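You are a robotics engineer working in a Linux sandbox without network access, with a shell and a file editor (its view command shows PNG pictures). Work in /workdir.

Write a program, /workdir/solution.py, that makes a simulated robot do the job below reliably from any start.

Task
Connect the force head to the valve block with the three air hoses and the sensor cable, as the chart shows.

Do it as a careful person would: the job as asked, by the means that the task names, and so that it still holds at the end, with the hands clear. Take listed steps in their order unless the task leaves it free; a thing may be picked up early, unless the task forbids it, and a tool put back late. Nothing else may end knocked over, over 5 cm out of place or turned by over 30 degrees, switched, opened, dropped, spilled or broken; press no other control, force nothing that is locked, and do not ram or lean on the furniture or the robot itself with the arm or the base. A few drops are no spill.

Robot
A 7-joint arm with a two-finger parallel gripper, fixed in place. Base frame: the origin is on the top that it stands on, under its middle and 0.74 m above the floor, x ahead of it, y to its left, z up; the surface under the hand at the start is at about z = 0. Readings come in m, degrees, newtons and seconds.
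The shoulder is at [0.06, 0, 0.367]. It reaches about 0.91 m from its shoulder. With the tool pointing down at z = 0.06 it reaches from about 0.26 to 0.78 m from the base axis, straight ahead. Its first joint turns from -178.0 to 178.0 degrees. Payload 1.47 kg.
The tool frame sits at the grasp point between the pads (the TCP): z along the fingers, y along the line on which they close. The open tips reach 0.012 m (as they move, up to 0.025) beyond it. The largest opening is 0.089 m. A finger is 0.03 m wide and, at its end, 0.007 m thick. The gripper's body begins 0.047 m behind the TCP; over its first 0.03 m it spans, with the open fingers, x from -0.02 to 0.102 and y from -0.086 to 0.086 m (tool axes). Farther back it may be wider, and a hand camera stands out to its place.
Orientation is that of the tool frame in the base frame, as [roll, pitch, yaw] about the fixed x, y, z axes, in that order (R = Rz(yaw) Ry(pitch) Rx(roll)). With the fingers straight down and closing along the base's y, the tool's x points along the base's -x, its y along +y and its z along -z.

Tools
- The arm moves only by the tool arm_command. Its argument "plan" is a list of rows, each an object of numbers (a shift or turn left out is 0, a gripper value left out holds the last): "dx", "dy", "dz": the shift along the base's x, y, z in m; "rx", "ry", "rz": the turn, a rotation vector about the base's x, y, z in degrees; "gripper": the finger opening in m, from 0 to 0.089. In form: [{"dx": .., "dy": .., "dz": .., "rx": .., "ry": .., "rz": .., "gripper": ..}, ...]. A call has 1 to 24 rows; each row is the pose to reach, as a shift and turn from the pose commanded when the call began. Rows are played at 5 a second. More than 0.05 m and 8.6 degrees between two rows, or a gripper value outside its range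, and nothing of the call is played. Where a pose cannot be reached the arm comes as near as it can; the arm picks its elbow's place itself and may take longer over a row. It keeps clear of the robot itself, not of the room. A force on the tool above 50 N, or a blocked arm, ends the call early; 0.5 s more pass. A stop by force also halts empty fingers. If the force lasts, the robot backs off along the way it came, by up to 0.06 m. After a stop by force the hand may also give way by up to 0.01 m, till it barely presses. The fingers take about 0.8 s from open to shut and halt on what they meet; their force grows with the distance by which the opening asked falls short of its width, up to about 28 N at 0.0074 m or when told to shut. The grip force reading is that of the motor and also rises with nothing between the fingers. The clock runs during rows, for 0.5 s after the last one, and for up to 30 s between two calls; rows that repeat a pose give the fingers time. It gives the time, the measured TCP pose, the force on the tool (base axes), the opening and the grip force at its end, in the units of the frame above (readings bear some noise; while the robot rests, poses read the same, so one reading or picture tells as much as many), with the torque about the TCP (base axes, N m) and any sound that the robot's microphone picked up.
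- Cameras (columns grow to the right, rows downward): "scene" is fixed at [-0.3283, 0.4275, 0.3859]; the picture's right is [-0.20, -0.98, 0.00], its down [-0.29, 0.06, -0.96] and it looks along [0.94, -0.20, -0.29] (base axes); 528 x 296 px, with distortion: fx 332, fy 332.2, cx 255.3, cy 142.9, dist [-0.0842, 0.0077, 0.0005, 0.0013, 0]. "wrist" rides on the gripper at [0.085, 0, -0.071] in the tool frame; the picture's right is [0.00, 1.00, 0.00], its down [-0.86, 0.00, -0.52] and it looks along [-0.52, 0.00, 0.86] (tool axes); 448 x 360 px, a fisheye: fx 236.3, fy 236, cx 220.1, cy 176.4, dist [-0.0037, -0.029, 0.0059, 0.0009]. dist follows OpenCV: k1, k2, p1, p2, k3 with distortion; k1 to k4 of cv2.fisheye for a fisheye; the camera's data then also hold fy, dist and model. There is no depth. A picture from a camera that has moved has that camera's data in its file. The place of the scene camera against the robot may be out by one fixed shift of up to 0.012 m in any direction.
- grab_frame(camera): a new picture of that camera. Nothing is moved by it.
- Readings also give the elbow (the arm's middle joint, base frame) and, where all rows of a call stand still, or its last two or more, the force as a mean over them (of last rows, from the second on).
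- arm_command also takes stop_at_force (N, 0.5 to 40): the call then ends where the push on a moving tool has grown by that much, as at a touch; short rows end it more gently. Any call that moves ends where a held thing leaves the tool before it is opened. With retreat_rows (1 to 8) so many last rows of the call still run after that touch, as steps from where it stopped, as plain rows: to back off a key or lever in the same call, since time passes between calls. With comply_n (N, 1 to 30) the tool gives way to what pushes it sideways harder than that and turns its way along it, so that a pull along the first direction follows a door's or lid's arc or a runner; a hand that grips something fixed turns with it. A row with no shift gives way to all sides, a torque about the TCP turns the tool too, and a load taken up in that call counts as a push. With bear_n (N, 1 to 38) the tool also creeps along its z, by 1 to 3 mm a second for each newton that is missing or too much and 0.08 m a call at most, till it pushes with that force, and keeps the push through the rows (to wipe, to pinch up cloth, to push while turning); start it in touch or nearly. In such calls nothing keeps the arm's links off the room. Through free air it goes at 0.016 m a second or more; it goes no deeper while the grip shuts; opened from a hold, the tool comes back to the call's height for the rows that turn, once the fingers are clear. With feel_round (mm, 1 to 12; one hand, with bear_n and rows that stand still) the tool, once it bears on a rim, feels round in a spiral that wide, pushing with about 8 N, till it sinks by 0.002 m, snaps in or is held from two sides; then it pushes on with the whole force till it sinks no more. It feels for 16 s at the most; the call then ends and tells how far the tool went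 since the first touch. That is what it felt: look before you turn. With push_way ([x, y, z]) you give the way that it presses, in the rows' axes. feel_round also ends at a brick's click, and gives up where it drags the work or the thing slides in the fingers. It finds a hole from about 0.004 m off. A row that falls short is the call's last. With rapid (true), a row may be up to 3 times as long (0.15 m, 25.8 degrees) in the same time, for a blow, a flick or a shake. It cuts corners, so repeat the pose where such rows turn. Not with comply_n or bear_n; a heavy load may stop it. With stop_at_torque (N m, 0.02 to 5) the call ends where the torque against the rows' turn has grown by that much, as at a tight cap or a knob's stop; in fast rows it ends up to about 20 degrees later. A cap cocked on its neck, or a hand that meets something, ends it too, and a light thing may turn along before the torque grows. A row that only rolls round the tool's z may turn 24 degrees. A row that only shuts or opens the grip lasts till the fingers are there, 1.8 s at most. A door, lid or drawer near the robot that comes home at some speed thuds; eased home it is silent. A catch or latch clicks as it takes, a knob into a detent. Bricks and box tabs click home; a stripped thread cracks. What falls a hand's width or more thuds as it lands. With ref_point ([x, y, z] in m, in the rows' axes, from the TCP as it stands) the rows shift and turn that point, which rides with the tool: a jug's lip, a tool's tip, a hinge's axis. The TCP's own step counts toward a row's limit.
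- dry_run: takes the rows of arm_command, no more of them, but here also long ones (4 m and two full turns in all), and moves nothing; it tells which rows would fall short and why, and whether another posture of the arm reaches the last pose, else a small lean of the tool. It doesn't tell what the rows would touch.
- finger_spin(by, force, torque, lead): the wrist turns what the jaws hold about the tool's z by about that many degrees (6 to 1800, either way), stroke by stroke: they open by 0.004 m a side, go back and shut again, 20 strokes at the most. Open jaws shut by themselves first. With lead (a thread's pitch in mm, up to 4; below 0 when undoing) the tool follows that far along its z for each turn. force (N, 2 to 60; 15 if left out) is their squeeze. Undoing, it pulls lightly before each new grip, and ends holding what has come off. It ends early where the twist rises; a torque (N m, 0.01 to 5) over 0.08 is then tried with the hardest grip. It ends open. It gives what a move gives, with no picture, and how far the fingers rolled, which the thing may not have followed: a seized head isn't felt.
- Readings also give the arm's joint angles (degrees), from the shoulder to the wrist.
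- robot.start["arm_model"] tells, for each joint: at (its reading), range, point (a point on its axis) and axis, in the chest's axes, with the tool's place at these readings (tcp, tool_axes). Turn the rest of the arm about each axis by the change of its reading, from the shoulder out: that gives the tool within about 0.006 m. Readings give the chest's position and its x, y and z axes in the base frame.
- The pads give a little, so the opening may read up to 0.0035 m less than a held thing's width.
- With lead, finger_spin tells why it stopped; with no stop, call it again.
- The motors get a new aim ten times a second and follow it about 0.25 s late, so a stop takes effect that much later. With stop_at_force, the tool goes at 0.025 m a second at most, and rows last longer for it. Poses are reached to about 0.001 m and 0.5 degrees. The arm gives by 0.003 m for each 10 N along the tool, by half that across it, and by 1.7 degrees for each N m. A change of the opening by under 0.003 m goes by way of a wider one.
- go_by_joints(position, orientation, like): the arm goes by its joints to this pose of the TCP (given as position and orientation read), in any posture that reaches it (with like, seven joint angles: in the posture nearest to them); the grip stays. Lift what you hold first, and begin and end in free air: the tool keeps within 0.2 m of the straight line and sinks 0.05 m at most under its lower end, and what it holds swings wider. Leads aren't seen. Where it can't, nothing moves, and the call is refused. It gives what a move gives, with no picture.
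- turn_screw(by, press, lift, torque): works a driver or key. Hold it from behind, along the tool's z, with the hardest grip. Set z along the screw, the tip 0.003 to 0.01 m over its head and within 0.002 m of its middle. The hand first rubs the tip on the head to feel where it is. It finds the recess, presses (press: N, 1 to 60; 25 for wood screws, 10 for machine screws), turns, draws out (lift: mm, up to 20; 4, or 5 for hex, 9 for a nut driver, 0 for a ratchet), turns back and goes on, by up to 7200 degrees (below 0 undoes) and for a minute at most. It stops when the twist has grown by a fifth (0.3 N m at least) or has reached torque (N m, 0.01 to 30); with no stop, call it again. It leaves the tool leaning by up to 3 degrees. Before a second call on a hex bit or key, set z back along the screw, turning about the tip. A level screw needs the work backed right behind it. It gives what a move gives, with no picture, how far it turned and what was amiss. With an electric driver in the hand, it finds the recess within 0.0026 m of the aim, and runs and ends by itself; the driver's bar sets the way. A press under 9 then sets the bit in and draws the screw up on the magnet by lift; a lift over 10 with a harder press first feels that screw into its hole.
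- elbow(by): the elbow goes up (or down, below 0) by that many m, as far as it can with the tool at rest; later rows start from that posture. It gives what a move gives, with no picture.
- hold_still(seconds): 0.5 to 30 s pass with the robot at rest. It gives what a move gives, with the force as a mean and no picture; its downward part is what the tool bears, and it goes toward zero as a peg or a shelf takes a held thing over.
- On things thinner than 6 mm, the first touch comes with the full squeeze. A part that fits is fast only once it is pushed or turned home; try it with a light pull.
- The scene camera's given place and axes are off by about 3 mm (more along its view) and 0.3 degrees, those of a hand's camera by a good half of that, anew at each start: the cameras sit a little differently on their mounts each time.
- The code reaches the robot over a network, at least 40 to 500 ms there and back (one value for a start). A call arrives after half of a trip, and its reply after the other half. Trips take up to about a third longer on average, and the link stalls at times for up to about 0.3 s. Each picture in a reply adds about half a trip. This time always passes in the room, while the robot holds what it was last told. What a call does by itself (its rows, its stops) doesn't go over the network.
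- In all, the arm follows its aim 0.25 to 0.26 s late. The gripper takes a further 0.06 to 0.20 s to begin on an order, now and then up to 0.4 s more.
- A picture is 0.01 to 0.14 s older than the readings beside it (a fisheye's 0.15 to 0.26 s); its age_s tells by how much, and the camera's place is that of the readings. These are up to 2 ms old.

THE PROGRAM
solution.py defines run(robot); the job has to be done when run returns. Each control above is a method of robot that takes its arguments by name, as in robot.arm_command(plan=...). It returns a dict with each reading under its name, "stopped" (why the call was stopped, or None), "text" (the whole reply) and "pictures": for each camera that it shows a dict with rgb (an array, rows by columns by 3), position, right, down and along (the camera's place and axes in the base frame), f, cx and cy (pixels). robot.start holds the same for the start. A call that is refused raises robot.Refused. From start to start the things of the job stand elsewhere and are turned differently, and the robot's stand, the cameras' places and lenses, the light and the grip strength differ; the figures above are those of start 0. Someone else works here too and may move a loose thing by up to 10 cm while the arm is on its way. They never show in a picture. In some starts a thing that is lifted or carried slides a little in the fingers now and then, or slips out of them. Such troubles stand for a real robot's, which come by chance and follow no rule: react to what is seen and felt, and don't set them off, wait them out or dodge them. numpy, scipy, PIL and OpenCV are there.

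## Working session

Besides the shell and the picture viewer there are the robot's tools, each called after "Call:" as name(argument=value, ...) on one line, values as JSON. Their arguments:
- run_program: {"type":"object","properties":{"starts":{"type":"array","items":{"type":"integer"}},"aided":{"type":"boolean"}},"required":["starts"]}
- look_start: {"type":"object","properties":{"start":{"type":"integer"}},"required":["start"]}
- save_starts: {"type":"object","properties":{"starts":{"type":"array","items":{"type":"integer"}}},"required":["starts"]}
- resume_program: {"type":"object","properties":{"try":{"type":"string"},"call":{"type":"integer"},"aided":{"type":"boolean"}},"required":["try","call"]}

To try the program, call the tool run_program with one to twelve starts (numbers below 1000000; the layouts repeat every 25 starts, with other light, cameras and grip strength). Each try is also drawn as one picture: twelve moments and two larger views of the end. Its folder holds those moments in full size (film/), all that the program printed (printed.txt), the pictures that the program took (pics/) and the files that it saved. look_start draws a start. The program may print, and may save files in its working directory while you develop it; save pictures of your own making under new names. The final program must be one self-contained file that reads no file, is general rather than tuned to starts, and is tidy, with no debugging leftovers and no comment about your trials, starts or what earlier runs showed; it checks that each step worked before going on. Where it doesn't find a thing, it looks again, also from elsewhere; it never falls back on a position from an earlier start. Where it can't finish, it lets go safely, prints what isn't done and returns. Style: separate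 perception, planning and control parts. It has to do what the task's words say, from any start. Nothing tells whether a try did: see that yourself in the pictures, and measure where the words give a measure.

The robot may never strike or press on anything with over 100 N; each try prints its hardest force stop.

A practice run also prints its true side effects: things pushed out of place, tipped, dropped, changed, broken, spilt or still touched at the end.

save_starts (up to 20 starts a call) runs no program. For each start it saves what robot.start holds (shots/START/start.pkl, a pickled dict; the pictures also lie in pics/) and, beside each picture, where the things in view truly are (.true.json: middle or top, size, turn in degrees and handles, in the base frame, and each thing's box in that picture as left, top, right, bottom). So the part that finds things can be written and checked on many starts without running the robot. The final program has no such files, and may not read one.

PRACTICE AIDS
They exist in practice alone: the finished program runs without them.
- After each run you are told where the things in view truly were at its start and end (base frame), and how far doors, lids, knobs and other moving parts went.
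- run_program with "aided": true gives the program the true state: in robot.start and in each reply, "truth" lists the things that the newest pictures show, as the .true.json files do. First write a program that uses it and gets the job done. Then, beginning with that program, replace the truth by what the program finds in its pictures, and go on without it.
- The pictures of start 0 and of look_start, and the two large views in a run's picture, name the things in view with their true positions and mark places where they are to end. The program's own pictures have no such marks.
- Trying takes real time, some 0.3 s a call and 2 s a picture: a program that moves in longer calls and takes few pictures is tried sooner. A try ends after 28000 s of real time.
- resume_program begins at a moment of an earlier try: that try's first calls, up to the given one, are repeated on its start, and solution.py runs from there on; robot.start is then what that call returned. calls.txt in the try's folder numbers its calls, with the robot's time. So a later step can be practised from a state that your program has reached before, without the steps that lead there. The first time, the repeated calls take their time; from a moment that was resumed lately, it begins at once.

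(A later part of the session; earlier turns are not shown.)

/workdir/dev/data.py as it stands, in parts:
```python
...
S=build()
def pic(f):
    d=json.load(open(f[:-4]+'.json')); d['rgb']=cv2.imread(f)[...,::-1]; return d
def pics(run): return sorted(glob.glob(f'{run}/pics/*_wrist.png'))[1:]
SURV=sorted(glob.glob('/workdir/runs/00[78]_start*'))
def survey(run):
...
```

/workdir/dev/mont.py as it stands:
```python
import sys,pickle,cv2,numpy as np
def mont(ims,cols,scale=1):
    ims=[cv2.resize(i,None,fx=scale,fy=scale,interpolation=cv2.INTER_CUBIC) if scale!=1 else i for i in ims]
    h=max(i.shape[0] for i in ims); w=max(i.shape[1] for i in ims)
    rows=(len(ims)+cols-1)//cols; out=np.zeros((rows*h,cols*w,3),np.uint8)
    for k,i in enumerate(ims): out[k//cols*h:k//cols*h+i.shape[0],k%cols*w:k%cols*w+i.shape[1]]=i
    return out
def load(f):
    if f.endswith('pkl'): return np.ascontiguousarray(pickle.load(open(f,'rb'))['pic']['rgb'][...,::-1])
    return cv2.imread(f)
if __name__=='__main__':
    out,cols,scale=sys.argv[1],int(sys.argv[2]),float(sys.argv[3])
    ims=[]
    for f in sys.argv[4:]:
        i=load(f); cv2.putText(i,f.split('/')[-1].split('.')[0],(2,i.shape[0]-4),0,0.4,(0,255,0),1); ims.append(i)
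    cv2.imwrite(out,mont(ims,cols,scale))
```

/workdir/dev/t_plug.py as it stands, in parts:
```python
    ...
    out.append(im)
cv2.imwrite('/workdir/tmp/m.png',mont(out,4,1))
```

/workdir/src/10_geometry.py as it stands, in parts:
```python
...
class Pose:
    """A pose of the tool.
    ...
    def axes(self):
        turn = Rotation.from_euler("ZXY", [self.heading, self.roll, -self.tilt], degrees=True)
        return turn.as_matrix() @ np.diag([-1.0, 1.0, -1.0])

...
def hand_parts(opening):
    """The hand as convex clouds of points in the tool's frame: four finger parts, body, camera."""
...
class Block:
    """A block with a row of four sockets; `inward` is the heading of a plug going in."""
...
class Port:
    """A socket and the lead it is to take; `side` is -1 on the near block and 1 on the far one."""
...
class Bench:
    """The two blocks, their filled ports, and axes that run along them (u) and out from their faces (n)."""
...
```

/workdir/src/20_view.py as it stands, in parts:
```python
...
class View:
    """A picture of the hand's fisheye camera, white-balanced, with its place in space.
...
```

```bash
cd /workdir && for s in 8 9 15; do echo == $s; grep -hE "held|pushed" runs/011_start$s/log.txt | cut -c1-75 | paste - - ; done; grep -A60 "plan black -1" runs/011_start8/log.txt | grep -v grip | head -40 | cut -c1-150
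cat >> dev/data.py <<'E'
def vfile(run,n): return sorted(glob.glob(f'{run}/pics/*_wrist.png'))[n]
def vload(run,n):
    d=pickle.load(open(f'{run}/v{n:03d}.pkl','rb')); v=S.View(pic(vfile(run,n)),d['mount'],[])
    v.tool=S.Pose(**d['tool']); v.fingers=[v.tool.position+c@v.tool.axes.T for c in S.hand_parts(d['width'])[:4]]
    bench=None
    if d['blocks']:
        bench=S.Bench([S.Block(**b) for b in d['blocks']]); bench.filled={S.Port(**p) for p in d['filled']}
    return v,bench
E
cat > dev/show.py <<'E'
# show.py cols scale run:n,n,n ...
import sys,glob,cv2
sys.path.insert(0,'/workdir/dev')
from mont import mont
ims=[]
for a in sys.argv[3:]:
    r,ns=a.split(':'); run='/workdir/runs/'+r.replace('_','_start'); F=sorted(glob.glob(f'{run}/pics/*_wrist.png'))
    for n in ns.split(','):
        i=cv2.imread(F[int(n)]); cv2.putText(i,f'{r} v{n}',(2,i.shape[0]-4),0,0.45,(0,255,0),1); ims.append(i)
cv2.imwrite('/workdir/tmp/m.png',mont(ims,int(sys.argv[1]),float(sys.argv[2])))
E
python dev/show.py 4 1 011_0:18,41,54,78 011_15:36,39,42,45
```

```text
== 8
t131 v24 held [1.30 -0.68 -1.24] -1.04 0.38 0.48 0.0151	t137 v24 pushed 0.0156 snap [0.0070 -0.0076 0.0009] [-6.41 5.98 0.78] stopp
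t216 v34 held [0.78 -0.68 -0.72] -0.31 -0.90 0.50 0.0148	t222 v34 pushed 0.0155 snap [0.0070 -0.0072 0.0011] [-6.51 5.05 1.68] stopp
t252 v38 held [1.26 -1.05 -2.10] -2.56 -0.67 0.47 0.0149	t258 v38 pushed 0.0156 snap [0.0073 -0.0072 0.0013] [-6.07 6.29 -0.19] stop
t287 v42 held [0.78 -0.42 -1.68] -1.55 -0.46 0.54 0.0153	t293 v42 pushed 0.0154 snap [0.0085 -0.0074 0.0009] [-7.67 6.57 0.32] stopp
t323 v46 held [1.10 -0.49 -2.21] -1.92 -0.28 0.55 0.0149	t329 v46 pushed 0.0158 snap [0.0070 -0.0073 0.0008] [-5.29 6.62 -0.23] stop
t520 v79 held [0.84 -0.45 5.82] 10.91 0.58 0.77 0.0150	t528 v79 pushed 0.0140 snap [0.0101 -0.0108 0.0051] [-6.54 5.22 0.37] stopp
t556 v83 held [0.77 -0.0519 -0.53] -0.18 0.25 0.57 0.0145	t563 v83 pushed 0.0147 snap [0.0097 -0.0115 -0.0004] [-6.68 5.21 0.0600] st
== 9
t165 v25 held [0.84 -0.80 -1.08] -0.92 -0.85 0.53 0.0144	t173 v25 pushed 0.0155 snap [0.0003 -0.0076 0.0013] [-0.65 8.71 -0.71] stop
t237 v32 held [0.86 -0.91 -1.06] -0.49 -0.42 0.54 0.0159	t244 v32 pushed 0.0159 snap [-0.0003 -0.0100 0.0011] [0.33 8.04 -1.46] stop
t277 v36 held [1.00 -0.50 -2.10] -2.83 -0.86 0.48 0.0145	t284 v36 pushed 0.0149 snap [0.0002 -0.0132 0.0012] [-0.0800 10.15 -0.76] s
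t367 v46 held [0.87 -0.41 -1.77] -2.39 -0.22 0.52 0.0163	t374 v46 pushed 0.0157 snap [0.0003 -0.0135 0.0007] [-0.0900 8.56 -1.16] st
t436 v53 held [0.79 -1.29 -1.48] -2.16 -0.0359 0.60 0.0150	t443 v53 pushed 0.0155 snap [-0.0005 -0.0150 -0.0010] [-0.93 9.08 -1.05] st
== 15
t132 v22 held [-0.40 -0.97 0.12] 1.36 0.11 0.54 0.0148	t138 v22 pushed 0.0154 snap [-0.0002 -0.0126 0.0003] [-0.34 8.09 -0.94] sto
t236 v35 held [-0.0268 -2.16 -0.52] 0.15 0.97 0.53 0.0148	t244 v35 pushed 0.0156 snap [0.0015 -0.0145 0.0005] [0.78 8.56 -0.26] stopp
t537 v90 held [-0.23 -0.71 -1.35] -1.70 0.21 0.61 0.0147	t545 v90 pushed 0.0150 snap [0.0000 -0.0149 -0.0016] [-0.23 9.09 -0.34] sto
t638 v103 held [-0.26 0.83 3.52] 5.45 0.49 0.73 0.0147	t647 v103 pushed 0.0137 snap [-0.0005 -0.0158 0.0013] [0.0400 9.21 -0.0100]
t342 v48 plan black -1 G(P(0.3677 0.3078 0.025 h-139.6) st0.141 f-140) P(0.2995 0.3565 0.025 h-135.1)
t347 v49 seen G(P(0.3670 0.3086 0.025 h-141.1) st0.141 f-141) None 0.0000
t349 v50 seen G(P(0.3669 0.3088 0.025 h-141.4) st0.141 f-141) None 0.0000
t353 v50 down [0.37 0.31 0.0253] [-0.10 0.10 0.60]
t372 v52 plan black -1 G(P(0.3785 0.3531 0.025 h-141.9) st0.213 f-142) P(0.3861 0.3346 0.025 h-150.1)
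t377 v53 seen G(P(0.3787 0.3529 0.025 h-143.4) st0.213 f-143) None 0.0322
t379 v54 seen G(P(0.3789 0.3527 0.025 h-144.9) st0.213 f-145) None 0.0312
t382 v54 down [0.38 0.35 0.0335] [-0.60 -0.80 2.80]
t382 v54 !! the black lead's plug on the near block: the fingers came down on something
t393 v56 plan black -1 G(P(0.2603 0.2221 0.025 h-119.2) st0.033 f-119) None
t396 v57 !! the black lead's plug on the near block: it does not lie where it was seen
t404 v59 plan black -1 G(P(0.2903 0.2735 0.025 h-123.1) st0.093 f-123) P(0.2389 0.3180 0.025 h-120.1)
t408 v60 seen G(P(0.2890 0.2744 0.025 h-121.6) st0.093 f-122) None 0.13
t410 v61 seen G(P(0.2890 0.2744 0.025 h-120.9) st0.093 f-121) None 0.12
t413 v61 down [0.29 0.27 0.0315] [0.20 -0.60 2.40]
t413 v61 !! the black lead's plug on the near block: the fingers came down on something
t424 v63 plan black -1 G(P(0.3149 0.3048 0.025 h-138.2) st0.133 f-138) P(0.2590 0.3526 0.025 h-120.1)
t428 v64 seen G(P(0.3144 0.3054 0.025 h-137.0) st0.133 f-137) None 0.15
t430 v65 seen G(P(0.3152 0.3046 0.025 h-140.7) st0.133 f-141) None 0.18
t434 v65 down [0.31 0.30 0.0307] [0.30 0.20 1.40]
t434 v65 !! the black lead's plug on the near block: the fingers came down on something
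t445 v67 plan black -1 G(P(0.3789 0.3521 0.025 h-140.2) st0.213 f-140) P(0.3861 0.3346 0.025 h-150.1)
t449 v68 seen G(P(0.3789 0.3523 0.025 h-144.0) st0.213 f-144) None 0.0502
t451 v69 seen G(P(0.3790 0.3521 0.025 h-144.0) st0.213 f-144) None 0.0602
t454 v69 down [0.38 0.35 0.0338] [0.60 -0.80 2.20]
t454 v69 !! the black lead's plug on the near block: the fingers came down on something
t465 v71 plan black -1 G(P(0.2592 0.2229 0.025 h-119.9) st0.033 f-120) None
t469 v72 !! the black lead's plug on the near block: it does not lie where it was seen
t473 v73 plan black 1 G(P(0.6014 0.4590 0.025 h16.3) st0.101 f16) P(0.4970 0.4319 0.025 h14.9)
t477 v74 seen G(P(0.6014 0.4590 0.025 h16.3) st0.101 f16) None 0.0000
t479 v75 seen G(P(0.6014 0.4590 0.025 h16.3) st0.101 f16) None 0.0000
t484 v75 down [0.60 0.46 0.0253] [0.20 0.0000 0.20]
t499 v76 plan black 1 G(P(0.5625 0.4575 0.025 h27.2) st0.033 f27) None
t503 v77 seen G(P(0.5638 0.4586 0.025 h27.2) st0.033 f27) Plug([0.57 0.46 0.0075] h27.2 s0.76) 0.0000
t506 v78 seen G(P(0.5648 0.4588 0.025 h27.2) st0.033 f27) Plug([0.57 0.46 0.0075] h27.2 s0.81) 0.0000
t513 v78 down [0.56 0.46 0.0253] [0.10 -0.70 0.20]
t520 v79 held [0.84 -0.45 5.82] 10.91 0.58 0.77 0.0150
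t528 v79 pushed 0.0140 snap [0.0101 -0.0108 0.0051] [-6.54 5.22 0.37] stopped in row 3: it sank and bears again, or is held from two sides; the comman
t532 v79 tug [0.90 -1.10 -2.10]
t538 v80 plan blue 1 G(P(0.4642 0.4805 0.025 h33.3) st0.033 f33) None
```

View /workdir/tmp/m.png

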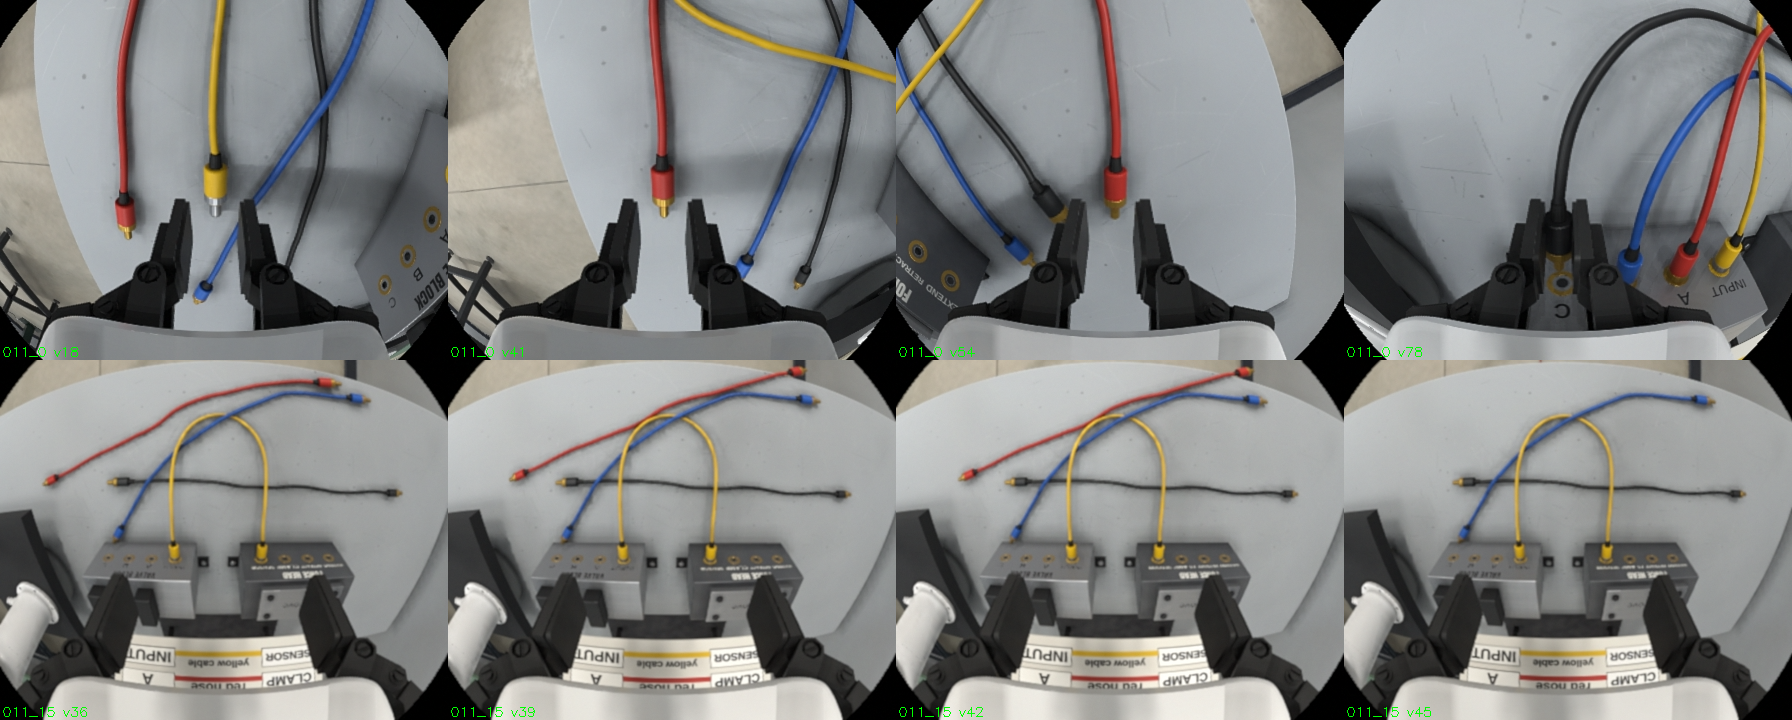

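```bash
cd /workdir && wc -l src/*.py dev/*.py && cat src/00_head.py src/10_geometry.py src/20_view.py
```

```text
   41 src/00_head.py
  212 src/10_geometry.py
  100 src/20_view.py
  109 src/21_sockets.py
  113 src/22_chart.py
  224 src/23_leads.py
  216 src/30_planning.py
  130 src/40_arm.py
  198 src/50_job.py
   54 dev/ba_test.py
   43 dev/base.py
   44 dev/cam.py
   50 dev/data.py
   27 dev/exp_main.py
   39 dev/log.py
   16 dev/mont.py
   10 dev/show.py
   28 dev/survey_main.py
   13 dev/t_chart.py
   10 dev/t_ev.py
    8 dev/t_ov.py
   10 dev/t_plan.py
   22 dev/t_plug.py
 1717 total
"""Hook a force head up to a valve block with three air hoses and a sensor cable.

The program has four parts: geometry, perception (pictures to places), planning
(places to poses) and control (poses to robot calls).  Lengths are in metres and
angles in degrees.  A "lead" is a hose or the cable, with a plug at each end.
"""
import itertools
from dataclasses import dataclass, replace

import cv2
import numpy as np
from scipy import ndimage, optimize
from scipy.spatial.transform import Rotation

COLOURS = ("yellow", "red", "blue", "black")
UP = np.array([0.0, 0.0, 1.0])

# Sizes of the equipment.
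SOCKET_PITCH = 0.042
SOCKET_HEIGHT = 0.055
RING_RADII = (0.0062, 0.0105)
BLOCK_HALF_LENGTH = 0.094
BLOCK_DEPTH = 0.095
BLOCK_HEIGHT = 0.11
HOSE_RADIUS = 0.003
HOSE_LENGTH = 0.47
NOSE_RADIUS, PLUG_RADIUS, BOOT_RADIUS = 0.0035, 0.0075, 0.0046
PLUG_AREA = 0.00065
# Where each part of a plug ends, measured back from the tip of its nose.
NOSE_END, COLLAR_END, BODY_END, BOOT_END = 0.013, 0.019, 0.042, 0.053
BODY_MIDDLE = (COLLAR_END + BODY_END) / 2

# Sizes of the robot.
SHOULDER = np.array([0.06, 0.0, 0.367])
CAMERA_IN_TOOL = np.array([0.085, 0.0, -0.071])
CAMERA_LEAN = 31.1
FINGER_REACH = 0.025
FINGER_HALF_WIDTH = 0.015
FINGER_THICKNESS = 0.007
WIDE_OPEN = 0.089


# ============================================================================
# Geometry
# ============================================================================

def direction(heading):
    """The level unit vector with this heading, or one for each of an array of headings."""
    angle = np.radians(heading)
    return np.stack([np.cos(angle), np.sin(angle), np.zeros_like(angle)], axis=-1)


def heading_of(vector):
    return float(np.degrees(np.arctan2(vector[1], vector[0])))


def wrap(angle, about=0.0):
    """The same angle, within half a turn of `about`."""
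    return (angle - about + 180.0) % 360.0 - 180.0 + about


def level(point, z=0.0):
    return np.asarray(point) * [1.0, 1.0, 0.0] + z * UP


def plane_grid(corner, across, down, columns, rows):
    """A rows x columns array of points, one step `across` per column and `down` per row."""
    i, j = np.meshgrid(np.arange(columns), np.arange(rows))
    return corner + i[..., None] * np.asarray(across) + j[..., None] * np.asarray(down)


def filled(corners, count):
    """`count` points on each line between two corners of a solid."""
    first, second = np.triu_indices(len(corners), 1)
    return np.linspace(corners[first], corners[second], count).reshape(-1, 3)


@dataclass
class Pose:
    """A pose of the tool.

    The hand's camera looks toward `heading`.  `tilt` leans the fingers from straight
    down toward the heading and `roll` leans them toward the left of it.  Headings are
    not wrapped, so they also tell which way round the wrist turns.
    """
    position: np.ndarray
    heading: float
    tilt: float = 0.0
    roll: float = 0.0

    @property
    def axes(self):
        turn = Rotation.from_euler("ZXY", [self.heading, self.roll, -self.tilt], degrees=True)
        return turn.as_matrix() @ np.diag([-1.0, 1.0, -1.0])

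    def at(self, position):
        return Pose(np.asarray(position, float), self.heading, self.tilt, self.roll)

    def shifted(self, shift):
        return self.at(self.position + shift)

    def raised_to(self, z):
        return self.at(level(self.position, z))

    def toward(self, other, share):
        def mix(a, b):
            return a + (b - a) * share
        return Pose(mix(self.position, other.position), mix(self.heading, other.heading),
                    mix(self.tilt, other.tilt), mix(self.roll, other.roll))


@dataclass
class Plug:
    """A plug whose nose points toward `heading`, and upward by `pitch`."""
    colour: str
    tip: np.ndarray
    heading: float
    pitch: float = 0.0
    score: float = 0.0

    @property
    def axis(self):
        pitch = np.radians(self.pitch)
        return np.cos(pitch) * direction(self.heading) + np.sin(pitch) * UP

    def point(self, behind_tip):
        return self.tip - behind_tip * self.axis

    @property
    def middle(self):
        return self.point(BODY_MIDDLE)


def hand_parts(opening):
    """The hand as convex clouds of points in the tool's frame: four finger parts, body, camera."""
    def slab(*levels):
        return np.array([(x, y, z) for xs, ys, z in levels for x in xs for y in ys])
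    parts = []
    for side in (-1, 1):
        def across(thickness):
            return side * opening / 2, side * (opening / 2 + thickness)
        narrow, wide = (-FINGER_HALF_WIDTH, FINGER_HALF_WIDTH), (-0.024, 0.024)
        parts += [slab((narrow, across(FINGER_THICKNESS), FINGER_REACH), (narrow, across(0.016), 0.0),
                       (narrow, across(0.016), -0.015)),
                  slab((narrow, across(0.016), -0.015), (narrow, across(0.041), -0.028),
                       (wide, across(0.053), -0.04), (wide, across(0.053), -0.065))]
    body, camera = ((-0.03, 0.03), (-0.066, 0.066)), ((0.0, 0.102), (-0.02, 0.02))
    return parts + [slab((*body, -0.06), (*body, -0.14)), slab((*camera, -0.047), (*camera, -0.1))]


@dataclass
class Box:
    """An upright box: a footprint turned by `heading`, from height `low` to `high`.

    The hand keeps `berth` away from it.
    """
    centre: np.ndarray
    heading: float
    half_size: tuple
    low: float
    high: float
    berth: float = 0.005

    def reaching_down(self):
        return replace(self, low=0.0)

    def corners(self):
        along, across = direction(self.heading), direction(self.heading + 90)
        return np.array([level(self.centre, z) + a * self.half_size[0] * along
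                         + b * self.half_size[1] * across
                         for z in (self.low, self.high)
                         for a, b in ((-1, -1), (1, -1), (1, 1), (-1, 1))])

    def distance(self, points):
        """Distance of each point from the box; negative inside."""
        offset = points - self.centre
        beyond = np.stack([np.abs(offset @ direction(self.heading)) - self.half_size[0],
                           np.abs(offset @ direction(self.heading + 90)) - self.half_size[1],
                           np.maximum(self.low - points[..., 2], points[..., 2] - self.high)], -1)
        return np.linalg.norm(np.maximum(beyond, 0), axis=-1) + np.minimum(beyond.max(-1), 0)


ROBOT_PLATE = Box(np.array([-0.01, 0.04, 0.0]), 0.0, (0.146, 0.176), 0.068, 0.10, 0.025)
ROBOT_FOOT = Box(np.array([0.0, 0.04, 0.0]), 0.0, (0.11, 0.11), 0.0, 0.07)


@dataclass
class Block:
    """A block with a row of four sockets; `inward` is the heading of a plug going in."""
    centre: np.ndarray
    inward: float

    @property
    def outward(self):
        return -direction(self.inward)

    @property
    def right(self):
        """To the right, for someone who faces the sockets."""
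        return direction(self.inward - 90)

    def socket(self, index):
        return self.centre + (index - 1.5) * SOCKET_PITCH * self.right

    def boxes(self):
        """The body, and the fittings on top of it, which stand back from the face."""
        middle = level(self.centre) - self.outward * BLOCK_DEPTH / 2
        return [Box(middle, self.inward, (BLOCK_DEPTH / 2, BLOCK_HALF_LENGTH), 0.0, BLOCK_HEIGHT),
                Box(middle - self.outward * 0.008, self.inward,
                    (BLOCK_DEPTH / 2 - 0.008, BLOCK_HALF_LENGTH), 0.0, BLOCK_HEIGHT + 0.032)]


@dataclass(eq=False)
class Port:
    """A socket and the lead it is to take; `side` is -1 on the near block and 1 on the far one."""
    colour: str
    side: int
    mouth: np.ndarray
    inward: float

    def point(self, in_front):
        return self.mouth - in_front * direction(self.inward)

    def __str__(self):
        return f"the {self.colour} lead's plug on the {'near' if self.side < 0 else 'far'} block"


class Bench:
    """The two blocks, their filled ports, and axes that run along them (u) and out from their faces (n)."""

    def __init__(self, blocks):
        self.blocks = blocks
        self.origin = level(np.mean([block.centre for block in blocks], axis=0))
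        self.inward = float(np.mean([block.inward for block in blocks]))
        self.along = direction(self.inward + 90)
        self.outward = -direction(self.inward)
        self.filled = set()

    @property
    def obstacles(self):
        plugs = [Box(port.point(0.02), port.inward, (0.022, 0.009), port.mouth[2] - 0.009, port.mouth[2] + 0.009)
                 for port in self.filled]
        return [box for block in self.blocks for box in block.boxes()] + plugs + [ROBOT_PLATE, ROBOT_FOOT]

    def point(self, u, n, z=0.0):
        return self.origin + u * self.along + n * self.outward + z * UP

    def u(self, points):
        return (points - self.origin) @ self.along

    def n(self, points):
        return (points - self.origin) @ self.outward


# ============================================================================
# Perception
# ============================================================================

class View:
    """A picture of the hand's fisheye camera, white-balanced, with its place in space.

    `mount` is the error of the camera's mount: a shift and a rotation vector in the
    camera's own axes.  `fingers` are the hand's parts that stand in the picture.
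    """

    def __init__(self, picture, mount, fingers):
        self.fingers = fingers
        self.given_origin = np.array(picture["position"], float)
        axes = np.column_stack([picture["right"], picture["down"], picture["along"]])
        self.given_axes = Rotation.from_matrix(axes).as_matrix()
        self.focal = np.array([picture["f"], picture["fy"]])
        self.middle = np.array([picture["cx"], picture["cy"]])
        self.distortion = np.array(picture["dist"][:4], float)
        self.rgb = self._balanced(np.asarray(picture["rgb"], np.float32))
        self.remount(mount)

    def remount(self, mount):
        self.origin = self.given_origin + self.given_axes @ mount[:3]
        self.axes = self.given_axes @ Rotation.from_rotvec(mount[3:6]).as_matrix()

    @staticmethod
    def _balanced(rgb):
        """Scale the colours so that the grey table reads about (1, 1, 1)."""
        rows, columns = rgb.shape[:2]
        pixels = rgb[:rows * 3 // 5:3, columns // 5:columns * 4 // 5:3].reshape(-1, 3) + 1
        grey = pixels[pixels.min(1) > 0.7 * pixels.max(1)]
        if len(grey) < 100:
            grey = pixels
        brightness = grey.sum(1)
        return rgb / np.median(grey[brightness >= np.median(brightness)], axis=0)

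    def _stretch(self, angle):
        return np.polyval(np.r_[self.distortion[::-1], 1.0], angle ** 2)

    def project(self, points):
        local = (np.asarray(points) - self.origin) @ self.axes
        radius = np.hypot(local[..., 0], local[..., 1]) + 1e-12
        angle = np.minimum(np.arctan2(radius, local[..., 2]), 1.5)
        scale = angle * self._stretch(angle) / radius
        return local[..., :2] * scale[..., None] * self.focal + self.middle

    def rays(self, pixels):
        flat = (np.asarray(pixels, float) - self.middle) / self.focal
        radius = np.linalg.norm(flat, axis=-1, keepdims=True) + 1e-12
        angle = radius
        for _ in range(8):
            angle = radius / self._stretch(angle)
        return np.concatenate([flat / radius * np.sin(angle), np.cos(angle)], -1) @ self.axes.T

    def at_height(self, pixels, z):
        rays = self.rays(pixels)
        return self.origin + rays * ((z - self.origin[2]) / rays[..., 2:])

    def sample(self, image, points, outside=0.0):
        """Values of an image of this view at a two-dimensional array of points."""
        where = self.project(points).astype(np.float32)
        return cv2.remap(image, where, None, cv2.INTER_LINEAR, borderValue=(outside,) * 3)

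    def shows(self, points):
        """Which points lie inside the lens's circle and clear of the hand's body."""
        pixels = self.project(points)
        rows, columns = self.rgb.shape[:2]
        return ((pixels.min(-1) >= 1) & (pixels[..., 0] <= columns - 2)
                & (pixels[..., 1] <= rows * 0.86)
                & (np.linalg.norm((pixels - self.middle) / self.focal, axis=-1) < 0.98))

    def clear_of(self, solids):
        """The mask of the usable pixels that none of these convex clouds of points covers."""
        rows, columns = self.rgb.shape[:2]
        pixels = plane_grid(np.zeros(2), (1, 0), (0, 1), columns, rows)
        mask = self.shows(self.origin + self.rays(pixels)).astype(np.uint8)
        for solid in solids:
            points = filled(solid, 7)
            points = points[(points - self.origin) @ self.axes[:, 2] > 0]
            if len(points):
                cv2.fillConvexPoly(mask, cv2.convexHull(self.project(points).round().astype(np.int32)), 0)
        return mask > 0


def peak_of(scores):
    """The highest score of a map and its (column, row), to a fraction of a cell.

    A peak on the map's edge is no peak: its place is None.
    """
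    row, column = np.unravel_index(np.argmax(scores), scores.shape)
    if not (0 < row < scores.shape[0] - 1 and 0 < column < scores.shape[1] - 1):
        return scores[row, column], None

    def offset(before, top, after):
        return 0.5 * (before - after) / min(before - 2 * top + after, -1e-9)
    return scores[row, column], np.array([column + offset(*scores[row, column - 1:column + 2]),
                                          row + offset(*scores[row - 1:row + 2, column])])
```

```bash
cd /workdir && cat src/30_planning.py
```

```text
# ============================================================================
# Planning
# ============================================================================

PARK = Pose(np.array([0.38, 0.28, 0.42]), -75.0)
SEARCH_POSES = [Pose(np.array([0.42, 0.30, 0.25]), -75.0, 20.0),
                Pose(np.array([0.38, 0.28, 0.28]), -45.0, 20.0),
                Pose(np.array([0.48, 0.28, 0.28]), -105.0, 15.0)]
GRIP_STATION = 0.033
CARRY_HEIGHT = 0.11
PLUG_OPENING, HOSE_OPENING = 0.025, 0.018


def aim(target, heading, tilt, distance, above=0.0):
    """The pose whose camera sees `target` at this distance, `above` degrees off its axis."""
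    pose = Pose(np.zeros(3), heading, tilt)
    lean = np.radians(tilt + CAMERA_LEAN - above)
    sight = np.sin(lean) * direction(heading) - np.cos(lean) * UP
    return pose.at(target - distance * sight - pose.axes @ CAMERA_IN_TOOL)


def label_pose(block, attempt):
    return aim(block.centre, block.inward + (0, -8, 8)[attempt], 36, 0.19 - 0.01 * attempt, 8)


def calibration_poses(bench):
    near, far = bench.blocks
    return [aim(near.centre, near.inward - 42, 12, 0.25), label_pose(near, 0), label_pose(far, 0),
            aim(far.centre, far.inward + 42, 12, 0.25), Pose(bench.point(0, 0.08, 0.17), bench.inward)]


def chart_route(bench, attempt):
    """Poses that rise in front of the chart and then look down on it."""
    return [Pose(bench.point(0, 0.05, 0.42), bench.inward, 15),
            Pose(bench.point((0, -0.02, 0.02)[attempt], -0.08, 0.50 - 0.01 * attempt), bench.inward, 30)]


def table_poses(bench, side):
    """Poses for looking at the table: all of it, this side of it, and the other side."""
    return [Pose(bench.point(u, n, z), bench.inward)
            for u, n, z in ((0, 0.15, 0.30), (0.17 * side, 0.17, 0.22), (-0.17 * side, 0.17, 0.22))]


def inspection_pose(block):
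    return Pose(level(block.centre + 0.04 * block.outward, 0.17), block.inward)


def order_of_work(bench, wiring):
    """The ports, each block's from the inside outward, so no hose winds round a fixed one."""
    near, far = (sorted((Port(colour, side, block.socket(wiring[colour][k]), block.inward)
                         for colour in COLOURS), key=lambda port: abs(bench.u(port.mouth)))
                 for k, (side, block) in enumerate(zip((-1, 1), bench.blocks)))
    order = []
    for port in far:
        while port.colour not in [done.colour for done in order]:
            order.append(near.pop(0))
        order.append(port)
    return order


def can_take(bench, pose, opening, margin=0.0):
    """Whether the hand can come straight down to this pose, with `margin` to spare."""
    offset = level(pose.position - SHOULDER)
    wrist_turn = heading_of(offset) - pose.heading
    if not (0.2 + margin < np.linalg.norm(offset) < 0.715 - 1.5 * margin
            and 5 + 600 * margin < wrist_turn < 350 - 600 * margin):
        return False
    points = np.vstack([filled(part, 5) for part in hand_parts(opening)]) @ pose.axes.T + pose.position
    return all(box.reaching_down().distance(points).min() > box.berth + margin for box in bench.obstacles)


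@dataclass
class Grasp:
    """A grip on a lead, `station` behind its tip; the lead runs to its tip along `facing`."""
    pose: Pose
    facing: float
    station: float

    @property
    def on_plug(self):
        return self.station < BOOT_END

    @property
    def opening(self):
        return PLUG_OPENING if self.on_plug else HOSE_OPENING

    def crowding(self, table, clutter, heights=(HOSE_RADIUS,)):
        """The share of the fingers' landing places that other leads take up."""
        asides = np.linspace((PLUG_RADIUS if self.on_plug else HOSE_RADIUS) + 0.003,
                             self.opening / 2 + FINGER_THICKNESS, 6)
        offsets = np.array([(x, side * y, 0) for x in np.linspace(-0.015, 0.015, 13)
                            for y in asides for side in (-1, 1)]) @ self.pose.axes.T
        return max(table.read(clutter, level(self.pose.position + offsets, z)).mean() for z in heights)


def natural_heading(port, heading):
    """The heading of a loose end, counted so that turning it to its port leaves no loop."""
    return wrap(heading, port.inward + 90 * port.side)


def plug_grasp(plug, port):
    heading = natural_heading(port, plug.heading)
    return Grasp(Pose(level(plug.point(GRIP_STATION), FINGER_REACH), heading), heading, GRIP_STATION)


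def end_for(port, anchor, table):
    """The loose end that belongs in this port; `anchor` is the lead's other port if filled."""
    ends = table.find_ends(port.colour)
    if len(ends) == 1 and not anchor:
        ends.append(End(None, ends[0].hose[::-1]))
    elif not ends:
        hose = table.find_hose(port.colour)
        if hose is None:
            return None
        ends = [End(None, hose), End(None, hose[::-1])]
    if anchor:
        return max(ends, key=lambda end: np.linalg.norm(end.hose[0] - anchor.mouth))
    return max(ends, key=lambda end: port.side * table.bench.u(end.hose[0]))


def corrected(grasp, table, port, leeway):
    """The same grip as a closer view shows it, and its plug; no grip if the lead has moved."""
    place = grasp.pose.position
    if grasp.on_plug:
        for end in table.find_ends(port.colour):
            seen = plug_grasp(end.plug, port)
            if np.linalg.norm(seen.pose.position - place) < leeway and abs(seen.facing - grasp.facing) < 40:
                return seen, end.plug
        return None, None
    found = table.hose_near(port.colour, place, grasp.pose.heading)
    if not found or np.linalg.norm(level(found[0] - place)) > leeway:
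        return None, None
    pose = Pose(level(found[0], FINGER_REACH), found[1])
    return Grasp(pose, grasp.facing + pose.heading - grasp.pose.heading, grasp.station), None


def grasps_on(end, port):
    """All grips on this end of a lead: on its plug, and either way round on its hose."""
    if end.plug:
        yield plug_grasp(end.plug, port)
    for k in range(3, min(len(end.hose) - 2, 34)):
        facing = natural_heading(port, heading_of(end.hose[k - 2] - end.hose[k + 2]))
        for flip in (0, -180, 180):
            yield Grasp(Pose(level(end.hose[k], FINGER_REACH), facing + flip), facing,
                        BOOT_END + k * TableMap.STEP)


def resting_pose(grasp, table, port, anchor, mishaps):
    """Where to lay a held hose so that its plug lies free and is easy to take; or None."""
    bench = table.bench
    u, n, turn = (values.ravel() for values in np.meshgrid(
        np.arange(-0.34, 0.341, 0.02), np.arange(0.07, 0.251, 0.015), np.arange(15, 121, 15)))
    plugs, facings = bench.point(u[:, None], n[:, None], HOSE_RADIUS), port.inward + port.side * turn
    places = plugs - (grasp.station - GRIP_STATION) * direction(facings)
    clutter = table.clutter(port.colour, blur=0.014)
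    costs = (12 * table.read(clutter, plugs) + 4 * table.read(clutter, places)
             + 3 * np.linalg.norm(level(places - grasp.pose.position), axis=1)
             + (np.abs(facings - grasp.facing) + np.abs(turn - 70)) / 250
             + sum(np.linalg.norm(level(plugs - spot), axis=1) < 0.03 for spot in mishaps))
    allowed = (bench.n(places) > 0.05) & (bench.n(places) < 0.27)
    if anchor:
        free_length = HOSE_LENGTH - (grasp.station - BOOT_END)
        allowed &= np.linalg.norm(places - anchor.point(BOOT_END - NOSE_END), axis=1) < free_length - 0.04
    for k in np.flatnonzero(allowed)[np.argsort(costs[allowed])]:
        pose = Pose(level(places[k], FINGER_REACH), grasp.pose.heading + facings[k] - grasp.facing)
        if (can_take(bench, Pose(level(plugs[k], FINGER_REACH), facings[k]), PLUG_OPENING, 0.025)
                and can_take(bench, pose, HOSE_OPENING)):
            return pose
    return None


def choose_grasp(end, table, port, anchor, mishaps):
    """The best grip on a loose end, and where to lay it down if it is one on the hose.

    `mishaps` are the places where a grip on this end has already failed.
    """
    clutter = table.clutter(port.colour)

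    def cost(grasp):
        failures = sum(np.linalg.norm(level(grasp.pose.position - spot)) < 0.02 for spot in mishaps)
        detour = 0.0 if grasp.on_plug else 1.0 + 6 * grasp.station
        return (20 * grasp.crowding(table, clutter) + detour + 2 * failures
                + 0.1 * (grasp.pose.heading != grasp.facing))
    for grasp in sorted(grasps_on(end, port), key=cost):
        if can_take(table.bench, grasp.pose, grasp.opening):
            if grasp.on_plug:
                return grasp, None
            rest = resting_pose(grasp, table, port, anchor, mishaps)
            if rest:
                return grasp, rest
    return None, None


def carry_route(bench, start, goal):
    """Poses that lift a lead and carry it, clear of the blocks, to above the goal."""
    def out_front(pose):
        return pose.raised_to(CARRY_HEIGHT).shifted(max(0.055 - bench.n(pose.position), 0) * bench.outward)
    return [start.raised_to(CARRY_HEIGHT), out_front(start), out_front(goal)]


def pose_at_port(port, tool, plug, gap):
    """The pose that holds the plug, as `tool` now does, `gap` in front of its socket."""
    tip_in_tool = (plug.tip - tool.position) @ tool.axes
    pose = Pose(np.zeros(3), tool.heading + wrap(port.inward - plug.heading, port.inward - tool.heading),
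                float(np.clip(tool.tilt - plug.pitch, -4, 25)))
    return pose.at(port.point(gap) - pose.axes @ tip_in_tool)


def carried(plug, tool, new_tool):
    """The held plug after the tool has gone from one pose to another."""
    turn = new_tool.axes @ tool.axes.T
    axis = turn @ plug.axis
    return Plug(plug.colour, new_tool.position + turn @ (plug.tip - tool.position),
                heading_of(axis), float(np.degrees(np.arcsin(axis[2]))))
```

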